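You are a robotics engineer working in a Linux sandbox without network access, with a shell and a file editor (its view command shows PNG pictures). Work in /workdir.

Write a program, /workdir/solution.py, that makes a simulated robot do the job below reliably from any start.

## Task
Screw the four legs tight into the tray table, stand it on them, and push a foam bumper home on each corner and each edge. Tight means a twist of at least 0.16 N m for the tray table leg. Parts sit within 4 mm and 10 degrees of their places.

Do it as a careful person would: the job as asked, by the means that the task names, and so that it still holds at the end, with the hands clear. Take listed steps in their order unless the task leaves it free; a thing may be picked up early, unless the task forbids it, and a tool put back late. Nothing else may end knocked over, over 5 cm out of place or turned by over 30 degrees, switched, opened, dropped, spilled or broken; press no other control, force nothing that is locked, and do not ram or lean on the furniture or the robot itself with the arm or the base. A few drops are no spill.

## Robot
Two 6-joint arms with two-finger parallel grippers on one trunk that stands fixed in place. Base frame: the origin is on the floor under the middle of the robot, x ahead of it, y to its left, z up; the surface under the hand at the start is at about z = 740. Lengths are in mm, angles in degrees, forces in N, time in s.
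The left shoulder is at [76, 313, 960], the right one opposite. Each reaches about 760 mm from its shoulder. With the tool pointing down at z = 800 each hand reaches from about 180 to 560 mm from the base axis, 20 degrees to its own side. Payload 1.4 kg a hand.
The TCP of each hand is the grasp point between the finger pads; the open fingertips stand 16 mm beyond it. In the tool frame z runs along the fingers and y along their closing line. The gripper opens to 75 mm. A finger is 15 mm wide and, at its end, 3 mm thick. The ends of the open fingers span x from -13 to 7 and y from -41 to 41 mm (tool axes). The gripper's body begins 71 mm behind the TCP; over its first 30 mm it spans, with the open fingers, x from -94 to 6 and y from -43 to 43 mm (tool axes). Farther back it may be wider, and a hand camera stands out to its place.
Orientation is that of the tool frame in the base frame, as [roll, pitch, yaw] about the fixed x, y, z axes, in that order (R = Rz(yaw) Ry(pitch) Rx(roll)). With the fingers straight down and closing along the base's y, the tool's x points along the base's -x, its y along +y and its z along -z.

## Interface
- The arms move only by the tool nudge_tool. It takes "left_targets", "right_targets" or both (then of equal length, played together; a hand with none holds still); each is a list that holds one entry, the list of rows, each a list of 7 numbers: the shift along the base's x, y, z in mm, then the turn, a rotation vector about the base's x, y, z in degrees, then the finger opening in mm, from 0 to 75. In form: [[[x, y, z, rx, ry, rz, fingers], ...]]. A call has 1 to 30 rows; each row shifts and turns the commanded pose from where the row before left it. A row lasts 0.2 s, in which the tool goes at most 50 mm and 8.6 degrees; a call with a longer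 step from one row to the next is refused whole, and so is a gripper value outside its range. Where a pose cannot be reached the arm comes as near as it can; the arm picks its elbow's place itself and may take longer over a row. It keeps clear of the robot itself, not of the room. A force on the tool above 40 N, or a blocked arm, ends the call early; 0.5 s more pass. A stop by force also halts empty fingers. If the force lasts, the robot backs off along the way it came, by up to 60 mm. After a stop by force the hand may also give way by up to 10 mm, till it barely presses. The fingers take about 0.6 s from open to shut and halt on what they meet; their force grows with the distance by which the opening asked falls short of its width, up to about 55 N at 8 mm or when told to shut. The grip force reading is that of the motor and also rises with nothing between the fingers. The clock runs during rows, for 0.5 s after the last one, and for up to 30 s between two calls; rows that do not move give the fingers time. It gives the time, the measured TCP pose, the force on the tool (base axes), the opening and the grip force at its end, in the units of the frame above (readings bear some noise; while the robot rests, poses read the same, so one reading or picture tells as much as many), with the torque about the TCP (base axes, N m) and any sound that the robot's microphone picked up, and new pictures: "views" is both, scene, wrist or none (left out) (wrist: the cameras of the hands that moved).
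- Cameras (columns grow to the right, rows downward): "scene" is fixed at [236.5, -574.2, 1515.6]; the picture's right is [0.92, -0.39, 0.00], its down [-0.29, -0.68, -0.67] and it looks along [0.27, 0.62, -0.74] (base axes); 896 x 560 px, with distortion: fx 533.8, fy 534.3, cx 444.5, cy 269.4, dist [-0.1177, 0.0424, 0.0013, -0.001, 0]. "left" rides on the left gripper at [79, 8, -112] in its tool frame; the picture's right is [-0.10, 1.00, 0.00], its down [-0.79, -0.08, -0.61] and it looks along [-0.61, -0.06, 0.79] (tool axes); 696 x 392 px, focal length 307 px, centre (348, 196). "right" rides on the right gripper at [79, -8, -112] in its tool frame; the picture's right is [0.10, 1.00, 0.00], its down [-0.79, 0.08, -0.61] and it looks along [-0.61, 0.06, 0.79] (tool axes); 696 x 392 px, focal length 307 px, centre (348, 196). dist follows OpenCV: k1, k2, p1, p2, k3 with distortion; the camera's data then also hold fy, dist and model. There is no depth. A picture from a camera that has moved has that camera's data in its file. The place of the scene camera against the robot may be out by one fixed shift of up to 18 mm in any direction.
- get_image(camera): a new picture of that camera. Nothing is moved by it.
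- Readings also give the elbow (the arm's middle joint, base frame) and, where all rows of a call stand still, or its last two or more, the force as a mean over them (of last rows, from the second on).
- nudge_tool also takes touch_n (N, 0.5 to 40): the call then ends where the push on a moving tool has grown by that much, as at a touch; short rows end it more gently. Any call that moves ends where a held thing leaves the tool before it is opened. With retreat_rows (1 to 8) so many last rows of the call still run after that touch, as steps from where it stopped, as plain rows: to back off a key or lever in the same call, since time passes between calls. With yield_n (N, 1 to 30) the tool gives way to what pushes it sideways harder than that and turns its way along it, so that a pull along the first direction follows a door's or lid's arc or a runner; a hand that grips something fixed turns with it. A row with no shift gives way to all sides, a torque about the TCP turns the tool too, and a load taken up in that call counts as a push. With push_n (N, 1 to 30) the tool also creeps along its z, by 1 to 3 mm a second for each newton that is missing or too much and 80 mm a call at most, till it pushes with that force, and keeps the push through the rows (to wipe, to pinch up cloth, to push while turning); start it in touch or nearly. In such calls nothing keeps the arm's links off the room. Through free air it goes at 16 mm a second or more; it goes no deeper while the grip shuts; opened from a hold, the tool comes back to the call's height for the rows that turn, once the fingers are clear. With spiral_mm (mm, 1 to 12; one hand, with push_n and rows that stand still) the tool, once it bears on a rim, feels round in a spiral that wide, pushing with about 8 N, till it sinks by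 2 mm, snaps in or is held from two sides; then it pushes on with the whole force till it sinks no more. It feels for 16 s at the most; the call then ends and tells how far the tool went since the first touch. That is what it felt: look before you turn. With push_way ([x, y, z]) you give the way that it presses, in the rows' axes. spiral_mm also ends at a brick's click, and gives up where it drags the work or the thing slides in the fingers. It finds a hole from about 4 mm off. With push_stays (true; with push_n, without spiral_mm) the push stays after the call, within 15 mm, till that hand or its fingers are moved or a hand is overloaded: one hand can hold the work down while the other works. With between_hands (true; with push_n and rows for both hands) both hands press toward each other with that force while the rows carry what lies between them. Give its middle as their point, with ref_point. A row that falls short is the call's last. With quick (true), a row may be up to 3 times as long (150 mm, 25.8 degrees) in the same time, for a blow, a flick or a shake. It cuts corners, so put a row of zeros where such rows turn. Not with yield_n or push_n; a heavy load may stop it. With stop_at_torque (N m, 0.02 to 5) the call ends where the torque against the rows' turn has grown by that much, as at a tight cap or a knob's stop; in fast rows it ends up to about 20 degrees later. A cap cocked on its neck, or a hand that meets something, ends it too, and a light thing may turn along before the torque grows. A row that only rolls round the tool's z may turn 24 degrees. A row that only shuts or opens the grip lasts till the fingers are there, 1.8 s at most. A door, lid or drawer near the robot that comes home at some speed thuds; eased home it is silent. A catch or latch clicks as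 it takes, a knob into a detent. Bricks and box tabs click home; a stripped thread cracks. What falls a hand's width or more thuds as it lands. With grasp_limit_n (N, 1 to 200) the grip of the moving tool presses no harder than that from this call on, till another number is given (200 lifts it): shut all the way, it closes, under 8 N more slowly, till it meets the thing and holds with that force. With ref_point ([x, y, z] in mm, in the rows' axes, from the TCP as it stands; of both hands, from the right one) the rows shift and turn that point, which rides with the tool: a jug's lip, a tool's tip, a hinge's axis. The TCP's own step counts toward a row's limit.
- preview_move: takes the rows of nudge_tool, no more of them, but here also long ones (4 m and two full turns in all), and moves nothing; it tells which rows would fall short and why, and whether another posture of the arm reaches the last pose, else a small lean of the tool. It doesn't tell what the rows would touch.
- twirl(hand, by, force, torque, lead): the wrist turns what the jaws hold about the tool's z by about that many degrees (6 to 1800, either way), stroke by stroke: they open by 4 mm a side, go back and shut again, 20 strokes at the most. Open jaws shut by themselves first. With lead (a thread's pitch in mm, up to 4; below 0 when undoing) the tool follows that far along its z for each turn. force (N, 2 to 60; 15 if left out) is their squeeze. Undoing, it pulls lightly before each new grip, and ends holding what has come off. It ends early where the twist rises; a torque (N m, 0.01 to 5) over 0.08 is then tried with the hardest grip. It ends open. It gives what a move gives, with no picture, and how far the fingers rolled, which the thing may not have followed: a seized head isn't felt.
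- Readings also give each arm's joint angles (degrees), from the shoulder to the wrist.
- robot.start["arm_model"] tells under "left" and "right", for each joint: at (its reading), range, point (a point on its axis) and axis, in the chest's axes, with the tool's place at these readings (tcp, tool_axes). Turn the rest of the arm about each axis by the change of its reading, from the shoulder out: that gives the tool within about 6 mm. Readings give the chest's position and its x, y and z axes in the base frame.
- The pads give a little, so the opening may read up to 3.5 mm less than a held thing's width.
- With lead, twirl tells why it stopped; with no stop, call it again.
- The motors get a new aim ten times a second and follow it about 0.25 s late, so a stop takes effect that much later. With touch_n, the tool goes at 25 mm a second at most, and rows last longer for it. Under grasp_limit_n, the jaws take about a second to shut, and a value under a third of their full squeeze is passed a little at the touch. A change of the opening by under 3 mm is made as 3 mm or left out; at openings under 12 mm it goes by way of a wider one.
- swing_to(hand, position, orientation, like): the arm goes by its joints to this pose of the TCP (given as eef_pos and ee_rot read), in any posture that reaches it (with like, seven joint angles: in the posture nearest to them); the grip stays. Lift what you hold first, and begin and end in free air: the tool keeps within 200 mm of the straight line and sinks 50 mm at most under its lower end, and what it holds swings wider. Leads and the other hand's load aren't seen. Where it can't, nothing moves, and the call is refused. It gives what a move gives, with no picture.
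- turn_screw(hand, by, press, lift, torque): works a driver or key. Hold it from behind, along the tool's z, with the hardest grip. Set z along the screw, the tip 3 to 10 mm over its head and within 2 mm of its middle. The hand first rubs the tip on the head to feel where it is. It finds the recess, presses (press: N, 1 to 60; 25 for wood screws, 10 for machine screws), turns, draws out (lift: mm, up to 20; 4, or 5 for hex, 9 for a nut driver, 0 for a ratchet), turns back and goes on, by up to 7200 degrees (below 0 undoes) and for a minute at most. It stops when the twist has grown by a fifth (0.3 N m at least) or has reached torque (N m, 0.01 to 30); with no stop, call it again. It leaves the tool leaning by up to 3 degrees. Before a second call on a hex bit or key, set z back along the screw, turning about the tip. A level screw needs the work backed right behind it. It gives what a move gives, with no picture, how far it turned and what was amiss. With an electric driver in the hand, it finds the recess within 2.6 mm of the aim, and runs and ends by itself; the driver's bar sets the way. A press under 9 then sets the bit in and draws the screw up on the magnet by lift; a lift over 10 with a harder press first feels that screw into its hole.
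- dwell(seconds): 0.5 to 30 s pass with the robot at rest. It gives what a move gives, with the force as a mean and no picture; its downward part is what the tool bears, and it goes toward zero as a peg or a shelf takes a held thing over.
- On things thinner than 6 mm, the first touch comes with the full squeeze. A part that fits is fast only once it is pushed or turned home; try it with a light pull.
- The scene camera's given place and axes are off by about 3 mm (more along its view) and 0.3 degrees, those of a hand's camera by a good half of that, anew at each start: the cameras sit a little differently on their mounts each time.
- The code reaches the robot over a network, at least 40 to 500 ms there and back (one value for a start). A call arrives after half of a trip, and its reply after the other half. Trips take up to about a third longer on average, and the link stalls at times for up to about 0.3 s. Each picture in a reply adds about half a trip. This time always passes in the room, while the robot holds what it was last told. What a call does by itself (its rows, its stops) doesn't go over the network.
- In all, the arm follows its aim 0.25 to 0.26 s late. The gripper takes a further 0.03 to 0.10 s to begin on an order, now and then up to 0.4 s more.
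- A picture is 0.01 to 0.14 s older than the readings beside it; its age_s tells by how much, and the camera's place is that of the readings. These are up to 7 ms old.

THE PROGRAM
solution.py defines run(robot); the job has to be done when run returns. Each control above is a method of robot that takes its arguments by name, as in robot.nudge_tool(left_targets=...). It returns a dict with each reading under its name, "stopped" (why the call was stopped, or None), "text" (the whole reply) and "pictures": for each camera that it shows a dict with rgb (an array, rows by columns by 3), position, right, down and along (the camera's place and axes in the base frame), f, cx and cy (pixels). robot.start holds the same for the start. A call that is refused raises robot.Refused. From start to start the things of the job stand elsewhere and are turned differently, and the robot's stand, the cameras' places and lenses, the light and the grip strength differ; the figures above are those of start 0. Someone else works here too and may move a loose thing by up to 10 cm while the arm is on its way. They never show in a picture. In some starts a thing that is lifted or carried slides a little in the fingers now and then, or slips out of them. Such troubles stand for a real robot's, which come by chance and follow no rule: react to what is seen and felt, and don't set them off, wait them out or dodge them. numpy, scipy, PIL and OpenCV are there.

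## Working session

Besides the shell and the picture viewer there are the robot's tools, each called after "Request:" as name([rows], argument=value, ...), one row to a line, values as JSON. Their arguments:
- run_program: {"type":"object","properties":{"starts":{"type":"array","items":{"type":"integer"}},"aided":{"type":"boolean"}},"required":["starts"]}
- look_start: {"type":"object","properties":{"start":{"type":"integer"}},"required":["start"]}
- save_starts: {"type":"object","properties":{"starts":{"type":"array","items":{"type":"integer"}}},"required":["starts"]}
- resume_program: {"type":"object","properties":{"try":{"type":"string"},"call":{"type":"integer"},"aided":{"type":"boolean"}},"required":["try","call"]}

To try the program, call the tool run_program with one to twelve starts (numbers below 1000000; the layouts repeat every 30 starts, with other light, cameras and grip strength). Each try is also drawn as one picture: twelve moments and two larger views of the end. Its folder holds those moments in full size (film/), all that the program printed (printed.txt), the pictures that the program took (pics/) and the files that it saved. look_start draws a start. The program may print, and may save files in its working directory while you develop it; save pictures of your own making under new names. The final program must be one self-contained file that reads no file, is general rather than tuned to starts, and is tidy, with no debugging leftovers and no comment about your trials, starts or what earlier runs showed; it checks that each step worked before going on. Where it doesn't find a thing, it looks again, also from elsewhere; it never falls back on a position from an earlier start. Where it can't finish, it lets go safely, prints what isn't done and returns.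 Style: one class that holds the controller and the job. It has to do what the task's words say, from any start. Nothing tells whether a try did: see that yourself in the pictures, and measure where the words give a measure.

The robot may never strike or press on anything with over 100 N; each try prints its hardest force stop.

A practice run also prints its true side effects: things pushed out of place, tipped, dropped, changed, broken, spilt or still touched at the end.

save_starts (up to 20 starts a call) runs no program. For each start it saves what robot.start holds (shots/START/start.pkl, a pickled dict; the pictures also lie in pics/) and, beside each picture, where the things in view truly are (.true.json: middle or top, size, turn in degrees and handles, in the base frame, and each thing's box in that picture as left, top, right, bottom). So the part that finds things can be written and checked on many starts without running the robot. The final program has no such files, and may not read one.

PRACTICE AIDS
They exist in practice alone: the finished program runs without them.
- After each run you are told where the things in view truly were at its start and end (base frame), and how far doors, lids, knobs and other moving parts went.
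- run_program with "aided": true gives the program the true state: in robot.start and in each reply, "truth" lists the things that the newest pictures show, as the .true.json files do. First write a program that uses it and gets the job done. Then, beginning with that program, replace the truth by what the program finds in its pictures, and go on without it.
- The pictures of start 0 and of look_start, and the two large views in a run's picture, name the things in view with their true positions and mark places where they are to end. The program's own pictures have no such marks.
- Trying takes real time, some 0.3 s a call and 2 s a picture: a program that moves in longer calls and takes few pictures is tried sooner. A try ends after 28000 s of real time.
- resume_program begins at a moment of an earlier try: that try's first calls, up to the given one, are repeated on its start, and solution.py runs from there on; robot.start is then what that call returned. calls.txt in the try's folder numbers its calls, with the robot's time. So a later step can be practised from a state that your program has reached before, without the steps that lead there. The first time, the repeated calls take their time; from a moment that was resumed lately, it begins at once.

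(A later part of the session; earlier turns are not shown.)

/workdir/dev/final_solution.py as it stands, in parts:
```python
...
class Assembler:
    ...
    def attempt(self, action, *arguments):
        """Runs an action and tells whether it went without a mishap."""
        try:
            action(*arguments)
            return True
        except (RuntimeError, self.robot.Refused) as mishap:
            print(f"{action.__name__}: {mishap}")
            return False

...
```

Request:
run_program(starts=[1000,1007,1014,1021])

```text
start 1000: the program crashed; ended at 315 s after 95 calls; force stops 0; side effects: none; picture: runs/074_start1000/film.png
truly, at the start (base frame, mm): tray table top middle [310.0, 109.0, 760.0], turned -90.0 degrees; tray table leg middle [524.0, 506.0, 761.0], turned 89.0 degrees; tray table leg middle [401.0, 413.0, 761.0], turned -168.0 degrees; tray table leg middle [572.0, 440.0, 759.0], turned 54.0 degrees; tray table leg middle [420.0, 496.0, 762.0], turned -156.0 degrees; corner bumper middle [321.0, 344.0, 762.0], turned 45.0 degrees; corner bumper middle [321.0, 444.0, 762.0], turned 45.0 degrees; corner bumper middle [231.0, 344.0, 762.0], turned 45.0 degrees; corner bumper middle [231.0, 444.0, 762.0], turned 45.0 degrees; long edge bumper middle [360.0, -111.0, 762.0], turned 0.0 degrees; short edge bumper middle [280.0, -236.0, 762.0], turned 0.0 degrees; long edge bumper middle [360.0, -173.0, 762.0], turned 0.0 degrees; short edge bumper middle [440.0, -236.0, 762.0], turned 0.0 degrees; work board middle [360.0, 110.0, 743.0], turned -90.0 degrees; tray table leaflet middle [683.0, 58.0, 873.0], turned -81.0 degrees
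truly, at the end (base frame, mm): tray table top middle [311.0, 105.0, 760.0], turned -90.0 degrees; tray table leg middle [524.0, 506.0, 761.0], turned 89.0 degrees; tray table leg middle [377.0, -12.0, 825.0], turned 90.0 degrees; tray table leg middle [572.0, 440.0, 759.0], turned 54.0 degrees; tray table leg middle [420.0, 496.0, 762.0], turned -156.0 degrees; corner bumper middle [321.0, 444.0, 762.0], turned 45.0 degrees; corner bumper middle [231.0, 444.0, 762.0], turned 45.0 degrees; long edge bumper middle [360.0, -111.0, 762.0], turned 0.0 degrees; short edge bumper middle [280.0, -236.0, 762.0], turned 0.0 degrees; long edge bumper middle [360.0, -173.0, 762.0], turned 0.0 degrees; short edge bumper middle [440.0, -236.0, 762.0], turned 0.0 degrees; work board middle [360.0, 110.0, 743.0], turned -90.0 degrees; tray table leaflet middle [683.0, 58.0, 873.0], turned -81.0 degrees
left to do: ["the leg 1 isn't screwed tight", "the leg 3 isn't screwed tight", "the leg 4 isn't screwed tight", "the table doesn't stand on its legs", "the corner bumper 1 isn't pushed home", "the corner bumper 2 isn't pushed home", "the corner bumper 3 isn't pushed home", "the corner bumper 4 isn't pushed home", "the long bumper 1 isn't pushed home", "the long bumper 2 isn't pushed home", "the short bumper 1 isn't pushed home", "the short bumper 2 isn't pushed home"]
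Traceback (most recent call last):
  File "solution.py", line 3142, in run
    job.run()
    ~~~~~~~^^
  File "solution.py", line 3096, in run
    if not self.attempt(self.next_step):
           ~~~~~~~~~~~~^^^^^^^^^^^^^^^^
  File "solution.py", line 3084, in attempt
    action(*arguments)
    ~~~~~~^^^^^^^^^^^^
  File "solution.py", line 3025, in next_step
    return self.next_leg_step()
           ~~~~~~~~~~~~~~~~~~^^
  File "solution.py", line 2198, in next_leg_step
    if self.stand_up(name, HANDS[nearer[studs[0]]]):
       ~~~~~~~~~~~~~^^^^^^^^^^^^^^^^^^^^^^^^^^^^^^^
  File "solution.py", line 2026, in stand_up
    self.pick_up(plan.hand, name, plan.grasp, GRASP_OPENING, 30)
    ~~~~~~~~~~~~^^^^^^^^^^^^^^^^^^^^^^^^^^^^^^^^^^^^^^^^^^^^^^^^
  File "solution.py", line 1906, in pick_up
    self.reach(hand, name, grasp, opening)
    ~~~~~~~~~~^^^^^^^^^^^^^^^^^^^^^^^^^^^^
  File "solution.py", line 1883, in reach
    support = self.look(hand)
  File "solution.py", line 1497, in look
    return self.absorb(self.pictures(hand)[0])
                       ~~~~~~~~~~~~~^^^^^^
  File "solution.py", line 1492, in pictures
    self.send({hand: self.finger_row(hand, self.arms[hand].opening) for hand in hands}, views="wrist")
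    ~~~~~~~~~^^^^^^^^^^^^^^^^^^^^^^^^^^^^^^^^^^^^^^^^^^^^^^^^^^^^^^^^^^^^^^^^^^^^^^^^^^^^^^^^^^^^^^^^^
  File "solution.py", line 1358, in send
    self.reply = self.robot.nudge_tool(**targets, **options)
                 ~~~~~~~~~~~~~~~~~~~~~^^^^^^^^^^^^^^^^^^^^^^
  File "solution.py", line 3134, in call
    raise _Cut(f"smoke test cut on purpose after {self._n - 1} calls")
<run_path>._Cut: smoke test cut on purpose after 95 calls

start 1007: the program crashed; ended at 321 s after 95 calls; force stops 0; side effects: none; picture: runs/074_start1007/film.png
truly, at the start (base frame, mm): tray table top middle [471.0, 25.0, 760.0], turned 9.0 degrees; tray table leg middle [753.0, 330.0, 756.0], turned -32.0 degrees; tray table leg middle [618.0, 298.0, 761.0], turned 67.0 degrees; tray table leg middle [527.0, 192.0, 762.0], turned -106.0 degrees; tray table leg middle [388.0, 192.0, 762.0], turned -87.0 degrees; corner bumper middle [421.0, 294.0, 762.0], turned 45.0 degrees; corner bumper middle [421.0, 394.0, 762.0], turned 45.0 degrees; corner bumper middle [331.0, 294.0, 762.0], turned 45.0 degrees; corner bumper middle [331.0, 394.0, 762.0], turned 45.0 degrees; long edge bumper middle [460.0, -161.0, 762.0], turned 0.0 degrees; short edge bumper middle [380.0, -286.0, 762.0], turned 0.0 degrees; long edge bumper middle [460.0, -223.0, 762.0], turned 0.0 degrees; short edge bumper middle [540.0, -286.0, 762.0], turned 0.0 degrees; work board middle [460.0, 60.0, 743.0], turned -90.0 degrees
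truly, at the end (base frame, mm): tray table top middle [467.0, 26.0, 760.0], turned 9.0 degrees; tray table leg middle [753.0, 330.0, 756.0], turned -32.0 degrees; tray table leg middle [618.0, 298.0, 761.0], turned 67.0 degrees; tray table leg middle [466.0, 177.0, 811.0], turned -100.0 degrees; tray table leg middle [362.0, -58.0, 825.0], turned 2.0 degrees; corner bumper middle [421.0, 294.0, 762.0], turned 45.0 degrees; corner bumper middle [421.0, 394.0, 762.0], turned 45.0 degrees; corner bumper middle [331.0, 294.0, 762.0], turned 45.0 degrees; corner bumper middle [331.0, 394.0, 762.0], turned 45.0 degrees; long edge bumper middle [460.0, -161.0, 762.0], turned 0.0 degrees; short edge bumper middle [380.0, -286.0, 762.0], turned 0.0 degrees; long edge bumper middle [460.0, -223.0, 762.0], turned 0.0 degrees; short edge bumper middle [540.0, -286.0, 762.0], turned 0.0 degrees; work board middle [460.0, 60.0, 743.0], turned -90.0 degrees; tray table leaflet middle [817.0, 63.0, 873.0], turned -98.0 degrees
left to do: ["the leg 1 isn't screwed tight", "the leg 3 isn't screwed tight", "the leg 4 isn't screwed tight", "the table doesn't stand on its legs", "the corner bumper 1 isn't pushed home", "the corner bumper 2 isn't pushed home", "the corner bumper 3 isn't pushed home", "the corner bumper 4 isn't pushed home", "the long bumper 1 isn't pushed home", "the long bumper 2 isn't pushed home", "the short bumper 1 isn't pushed home", "the short bumper 2 isn't pushed home"]
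Traceback (most recent call last):
  File "solution.py", line 3142, in run
    job.run()
    ~~~~~~~^^
  File "solution.py", line 3096, in run
    if not self.attempt(self.next_step):
           ~~~~~~~~~~~~^^^^^^^^^^^^^^^^
  File "solution.py", line 3084, in attempt
    action(*arguments)
    ~~~~~~^^^^^^^^^^^^
  File "solution.py", line 3025, in next_step
    return self.next_leg_step()
           ~~~~~~~~~~~~~~~~~~^^
  File "solution.py", line 2193, in next_leg_step
    return self.set_on_stud(hand, name, index) and self.screw_in(hand, name)
           ~~~~~~~~~~~~~~~~^^^^^^^^^^^^^^^^^^^
  File "solution.py", line 2090, in set_on_stud
    self.pick_up(hand, name, self.top_grasp(hand, name), LEG_OPENING, 29)
    ~~~~~~~~~~~~^^^^^^^^^^^^^^^^^^^^^^^^^^^^^^^^^^^^^^^^^^^^^^^^^^^^^^^^^
  File "solution.py", line 1906, in pick_up
    self.reach(hand, name, grasp, opening)
    ~~~~~~~~~~^^^^^^^^^^^^^^^^^^^^^^^^^^^^
  File "solution.py", line 1883, in reach
    support = self.look(hand)
  File "solution.py", line 1497, in look
    return self.absorb(self.pictures(hand)[0])
                       ~~~~~~~~~~~~~^^^^^^
  File "solution.py", line 1492, in pictures
    self.send({hand: self.finger_row(hand, self.arms[hand].opening) for hand in hands}, views="wrist")
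    ~~~~~~~~~^^^^^^^^^^^^^^^^^^^^^^^^^^^^^^^^^^^^^^^^^^^^^^^^^^^^^^^^^^^^^^^^^^^^^^^^^^^^^^^^^^^^^^^^^
  File "solution.py", line 1358, in send
    self.reply = self.robot.nudge_tool(**targets, **options)
                 ~~~~~~~~~~~~~~~~~~~~~^^^^^^^^^^^^^^^^^^^^^^
  File "solution.py", line 3134, in call
    raise _Cut(f"smoke test cut on purpose after {self._n - 1} calls")
<run_path>._Cut: smoke test cut on purpose after 95 calls

start 1014: the program crashed; ended at 313 s after 95 calls; force stops 0; side effects: tray leg1 is still touched; picture: runs/074_start1014/film.png
truly, at the start (base frame, mm): tray table top middle [460.0, 10.0, 760.0], turned -90.0 degrees; tray table leg middle [609.0, -80.0, 761.0], turned 169.0 degrees; tray table leg middle [663.0, 329.0, 759.0], turned 66.0 degrees; tray table leg middle [627.0, 216.0, 761.0], turned 154.0 degrees; tray table leg middle [626.0, 382.0, 761.0], turned -120.0 degrees; corner bumper middle [421.0, 244.0, 762.0], turned 45.0 degrees; corner bumper middle [421.0, 344.0, 762.0], turned 45.0 degrees; corner bumper middle [331.0, 244.0, 762.0], turned 45.0 degrees; corner bumper middle [331.0, 344.0, 762.0], turned 45.0 degrees; long edge bumper middle [460.0, -211.0, 762.0], turned 0.0 degrees; short edge bumper middle [380.0, -336.0, 762.0], turned 0.0 degrees; long edge bumper middle [460.0, -273.0, 762.0], turned 0.0 degrees; short edge bumper middle [540.0, -336.0, 762.0], turned 0.0 degrees; work board middle [460.0, 10.0, 743.0], turned -90.0 degrees
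truly, at the end (base frame, mm): tray table top middle [459.0, 9.0, 760.0], turned -90.0 degrees; tray table leg middle [391.0, -108.0, 826.0], turned -43.0 degrees; tray table leg middle [663.0, 329.0, 759.0], turned 66.0 degrees; tray table leg middle [627.0, 216.0, 761.0], turned 154.0 degrees; tray table leg middle [626.0, 382.0, 761.0], turned -117.0 degrees; corner bumper middle [421.0, 244.0, 762.0], turned 45.0 degrees; corner bumper middle [421.0, 344.0, 762.0], turned 45.0 degrees; corner bumper middle [331.0, 244.0, 762.0], turned 45.0 degrees; corner bumper middle [331.0, 344.0, 762.0], turned 45.0 degrees; long edge bumper middle [460.0, -211.0, 762.0], turned 0.0 degrees; short edge bumper middle [380.0, -336.0, 762.0], turned 0.0 degrees; long edge bumper middle [460.0, -273.0, 762.0], turned 0.0 degrees; short edge bumper middle [540.0, -336.0, 762.0], turned 0.0 degrees; work board middle [460.0, 10.0, 743.0], turned -90.0 degrees; tray table leaflet middle [811.0, 32.0, 873.0], turned -90.0 degrees
left to do: ["the leg 1 isn't screwed tight", "the leg 2 isn't screwed tight", "the leg 3 isn't screwed tight", "the leg 4 isn't screwed tight", "the table doesn't stand on its legs", "the corner bumper 1 isn't pushed home", "the corner bumper 2 isn't pushed home", "the corner bumper 3 isn't pushed home", "the corner bumper 4 isn't pushed home", "the long bumper 1 isn't pushed home", "the long bumper 2 isn't pushed home", "the short bumper 1 isn't pushed home", "the short bumper 2 isn't pushed home"]
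Traceback (most recent call last):
  File "solution.py", line 3142, in run
    job.run()
    ~~~~~~~^^
  File "solution.py", line 3096, in run
    if not self.attempt(self.next_step):
           ~~~~~~~~~~~~^^^^^^^^^^^^^^^^
  File "solution.py", line 3084, in attempt
    action(*arguments)
    ~~~~~~^^^^^^^^^^^^
  File "solution.py", line 3025, in next_step
    return self.next_leg_step()
           ~~~~~~~~~~~~~~~~~~^^
  File "solution.py", line 2193, in next_leg_step
    return self.set_on_stud(hand, name, index) and self.screw_in(hand, name)
                                                   ~~~~~~~~~~~~~^^^^^^^^^^^^
  File "solution.py", line 2149, in screw_in
    self.glide(hand, turning(roll, rolls[0], 1), 2.2, 1, fingers=(LEG_OPENING, 0))
    ~~~~~~~~~~^^^^^^^^^^^^^^^^^^^^^^^^^^^^^^^^^^^^^^^^^^^^^^^^^^^^^^^^^^^^^^^^^^^^
  File "solution.py", line 1448, in glide
    return self.drive({hand: self.joint_path(hand, poses)}, pace, hold, **options)
           ~~~~~~~~~~^^^^^^^^^^^^^^^^^^^^^^^^^^^^^^^^^^^^^^^^^^^^^^^^^^^^^^^^^^^^^
  File "solution.py", line 1412, in drive
    stopped = self.send(rows, **options, **({"quick": True} if is_quick else {}))
  File "solution.py", line 1358, in send
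    self.reply = self.robot.nudge_tool(**targets, **options)
                 ~~~~~~~~~~~~~~~~~~~~~^^^^^^^^^^^^^^^^^^^^^^
  File "solution.py", line 3134, in call
    raise _Cut(f"smoke test cut on purpose after {self._n - 1} calls")
<run_path>._Cut: smoke test cut on purpose after 95 calls

start 1021: the program crashed; ended at 295 s after 95 calls; force stops 0; side effects: tray leg4 is still touched; picture: runs/074_start1021/film.png
truly, at the start (base frame, mm): tray table top middle [453.0, 21.0, 760.0], turned 175.0 degrees; tray table leg middle [632.0, 401.0, 761.0], turned -175.0 degrees; tray table leg middle [535.0, 184.0, 762.0], turned 158.0 degrees; tray table leg middle [593.0, 339.0, 762.0], turned 146.0 degrees; tray table leg middle [590.0, 251.0, 762.0], turned -157.0 degrees; corner bumper middle [421.0, 244.0, 762.0], turned 45.0 degrees; corner bumper middle [421.0, 344.0, 762.0], turned 45.0 degrees; corner bumper middle [331.0, 244.0, 762.0], turned 45.0 degrees; corner bumper middle [331.0, 344.0, 762.0], turned 45.0 degrees; long edge bumper middle [460.0, -211.0, 762.0], turned 0.0 degrees; short edge bumper middle [380.0, -336.0, 762.0], turned 0.0 degrees; long edge bumper middle [460.0, -273.0, 762.0], turned 0.0 degrees; short edge bumper middle [540.0, -336.0, 762.0], turned 0.0 degrees; work board middle [460.0, 10.0, 743.0], turned -90.0 degrees
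truly, at the end (base frame, mm): tray table top middle [448.0, 23.0, 760.0], turned 175.0 degrees; tray table leg middle [632.0, 398.0, 761.0], turned -86.0 degrees; tray table leg middle [326.0, -34.0, 825.0], turned 31.0 degrees; tray table leg middle [592.0, 337.0, 762.0], turned -130.0 degrees; tray table leg middle [442.0, 164.0, 811.0], turned -166.0 degrees; corner bumper middle [421.0, 244.0, 762.0], turned 45.0 degrees; corner bumper middle [421.0, 344.0, 762.0], turned 45.0 degrees; corner bumper middle [331.0, 244.0, 762.0], turned 45.0 degrees; corner bumper middle [331.0, 344.0, 762.0], turned 45.0 degrees; long edge bumper middle [460.0, -211.0, 762.0], turned 0.0 degrees; short edge bumper middle [380.0, -336.0, 762.0], turned 0.0 degrees; long edge bumper middle [460.0, -273.0, 762.0], turned 0.0 degrees; short edge bumper middle [540.0, -336.0, 762.0], turned 0.0 degrees; work board middle [460.0, 10.0, 743.0], turned -90.0 degrees; tray table leaflet middle [779.0, -66.0, 873.0], turned -89.0 degrees
crewed tight", "the table doesn't stand on its legs", "the corner bumper 1 isn't pushed home", "the corner bumper 2 isn't pushed home", "the corner bumper 3 isn't pushed home", "the corner bumper 4 isn't pushed home", "the long bumper 1 isn't pushed home", "the long bumper 2 isn't pushed home", "the short bumper 1 isn't pushed home", "the short bumper 2 isn't pushed home"]
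Traceback (most recent call last):
  File "solution.py", line 3142, in run
    job.run()
    ~~~~~~~^^
  File "solution.py", line 3096, in run
    if not self.attempt(self.next_step):
           ~~~~~~~~~~~~^^^^^^^^^^^^^^^^
  File "solution.py", line 3084, in attempt
    action(*arguments)
    ~~~~~~^^^^^^^^^^^^
  File "solution.py", line 3025, in next_step
    return self.next_leg_step()
           ~~~~~~~~~~~~~~~~~~^^
  File "solution.py", line 2198, in next_leg_step
    if self.stand_up(name, HANDS[nearer[studs[0]]]):
       ~~~~~~~~~~~~~^^^^^^^^^^^^^^^^^^^^^^^^^^^^^^^
  File "solution.py", line 2027, in stand_up
    self.set_down(plan.hand, plan.target, GRASP_OPENING)
    ~~~~~~~~~~~~~^^^^^^^^^^^^^^^^^^^^^^^^^^^^^^^^^^^^^^^
  File "solution.py", line 1955, in set_down
    self.release(hand, opening)
    ~~~~~~~~~~~~^^^^^^^^^^^^^^^
  File "solution.py", line 1978, in release
    self.draw_back(hand, self.place(hand) @ WITHDRAWING[1], fingers=(opening, None))
    ~~~~~~~~~~~~~~^^^^^^^^^^^^^^^^^^^^^^^^^^^^^^^^^^^^^^^^^^^^^^^^^^^^^^^^^^^^^^^^^^
  File "solution.py", line 1973, in draw_back
    if self.glide(hand, goal, 0.7, hold, may_stop=True, **options):
       ~~~~~~~~~~^^^^^^^^^^^^^^^^^^^^^^^^^^^^^^^^^^^^^^^^^^^^^^^^^
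  File "solution.py", line 1448, in glide
    return self.drive({hand: self.joint_path(hand, poses)}, pace, hold, **options)
           ~~~~~~~~~~^^^^^^^^^^^^^^^^^^^^^^^^^^^^^^^^^^^^^^^^^^^^^^^^^^^^^^^^^^^^^
  File "solution.py", line 1412, in drive
    stopped = self.send(rows, **options, **({"quick": True} if is_quick else {}))
  File "solution.py", line 1358, in send
    self.reply = self.robot.nudge_tool(**targets, **options)
                 ~~~~~~~~~~~~~~~~~~~~~^^^^^^^^^^^^^^^^^^^^^^
  File "solution.py", line 3134, in call
    raise _Cut(f"smoke test cut on purpose after {self._n - 1} calls")
<run_path>._Cut: smoke test cut on purpose after 95 calls
```

```bash
cd /workdir; cp dev/final_solution.py solution.py; cat /tmp/mock_final.txt; tail -3 solution.py
```

```text
== 3 calls 501 pics 117 t 1252 cpu 120 | rake 0 drag 1 picks 21 | The table is assembled. 
== 12 calls 509 pics 123 t 1291 cpu 114 | rake 2 drag 1 picks 21 | The table is assembled. 

def run(robot):
    Assembler(robot).run()
```

```bash
cd /workdir; grep -n "except (RuntimeError, self.robot.Refused)" src/*.py solution.py; sed -i 's/except (RuntimeError, self.robot.Refused) as mishap:/except (RuntimeError, ValueError, LookupError, self.robot.Refused) as mishap:/' src/j_job.py; python3 build.py final; diff solution.py dev/final_solution.py; python3 dev/lint.py; grep -c "_Cut\|_Short\|truth\|pickle\|open(" solution.py; python3 -c "import runpy; print(runpy.run_path('solution.py')['run'])"
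```

```text
src/j_job.py:83:        except (RuntimeError, self.robot.Refused) as mishap:
solution.py:3086:        except (RuntimeError, self.robot.Refused) as mishap:
3115 lines
3086c3086
<         except (RuntimeError, ValueError, LookupError, self.robot.Refused) as mishap:
---
>         except (RuntimeError, self.robot.Refused) as mishap:
unused defs ['__init__']
classes ['Assembler']
unknown attrs set() never read set()
long [] False False ['            print(f"{action.__name__}: {mishap}")', '        print("Not done: " + "; ".join(self.left_to_do()) if self.left_to_do() else "The table is assembled.")']
0
<function run at 0x7faef046f6a0>
```

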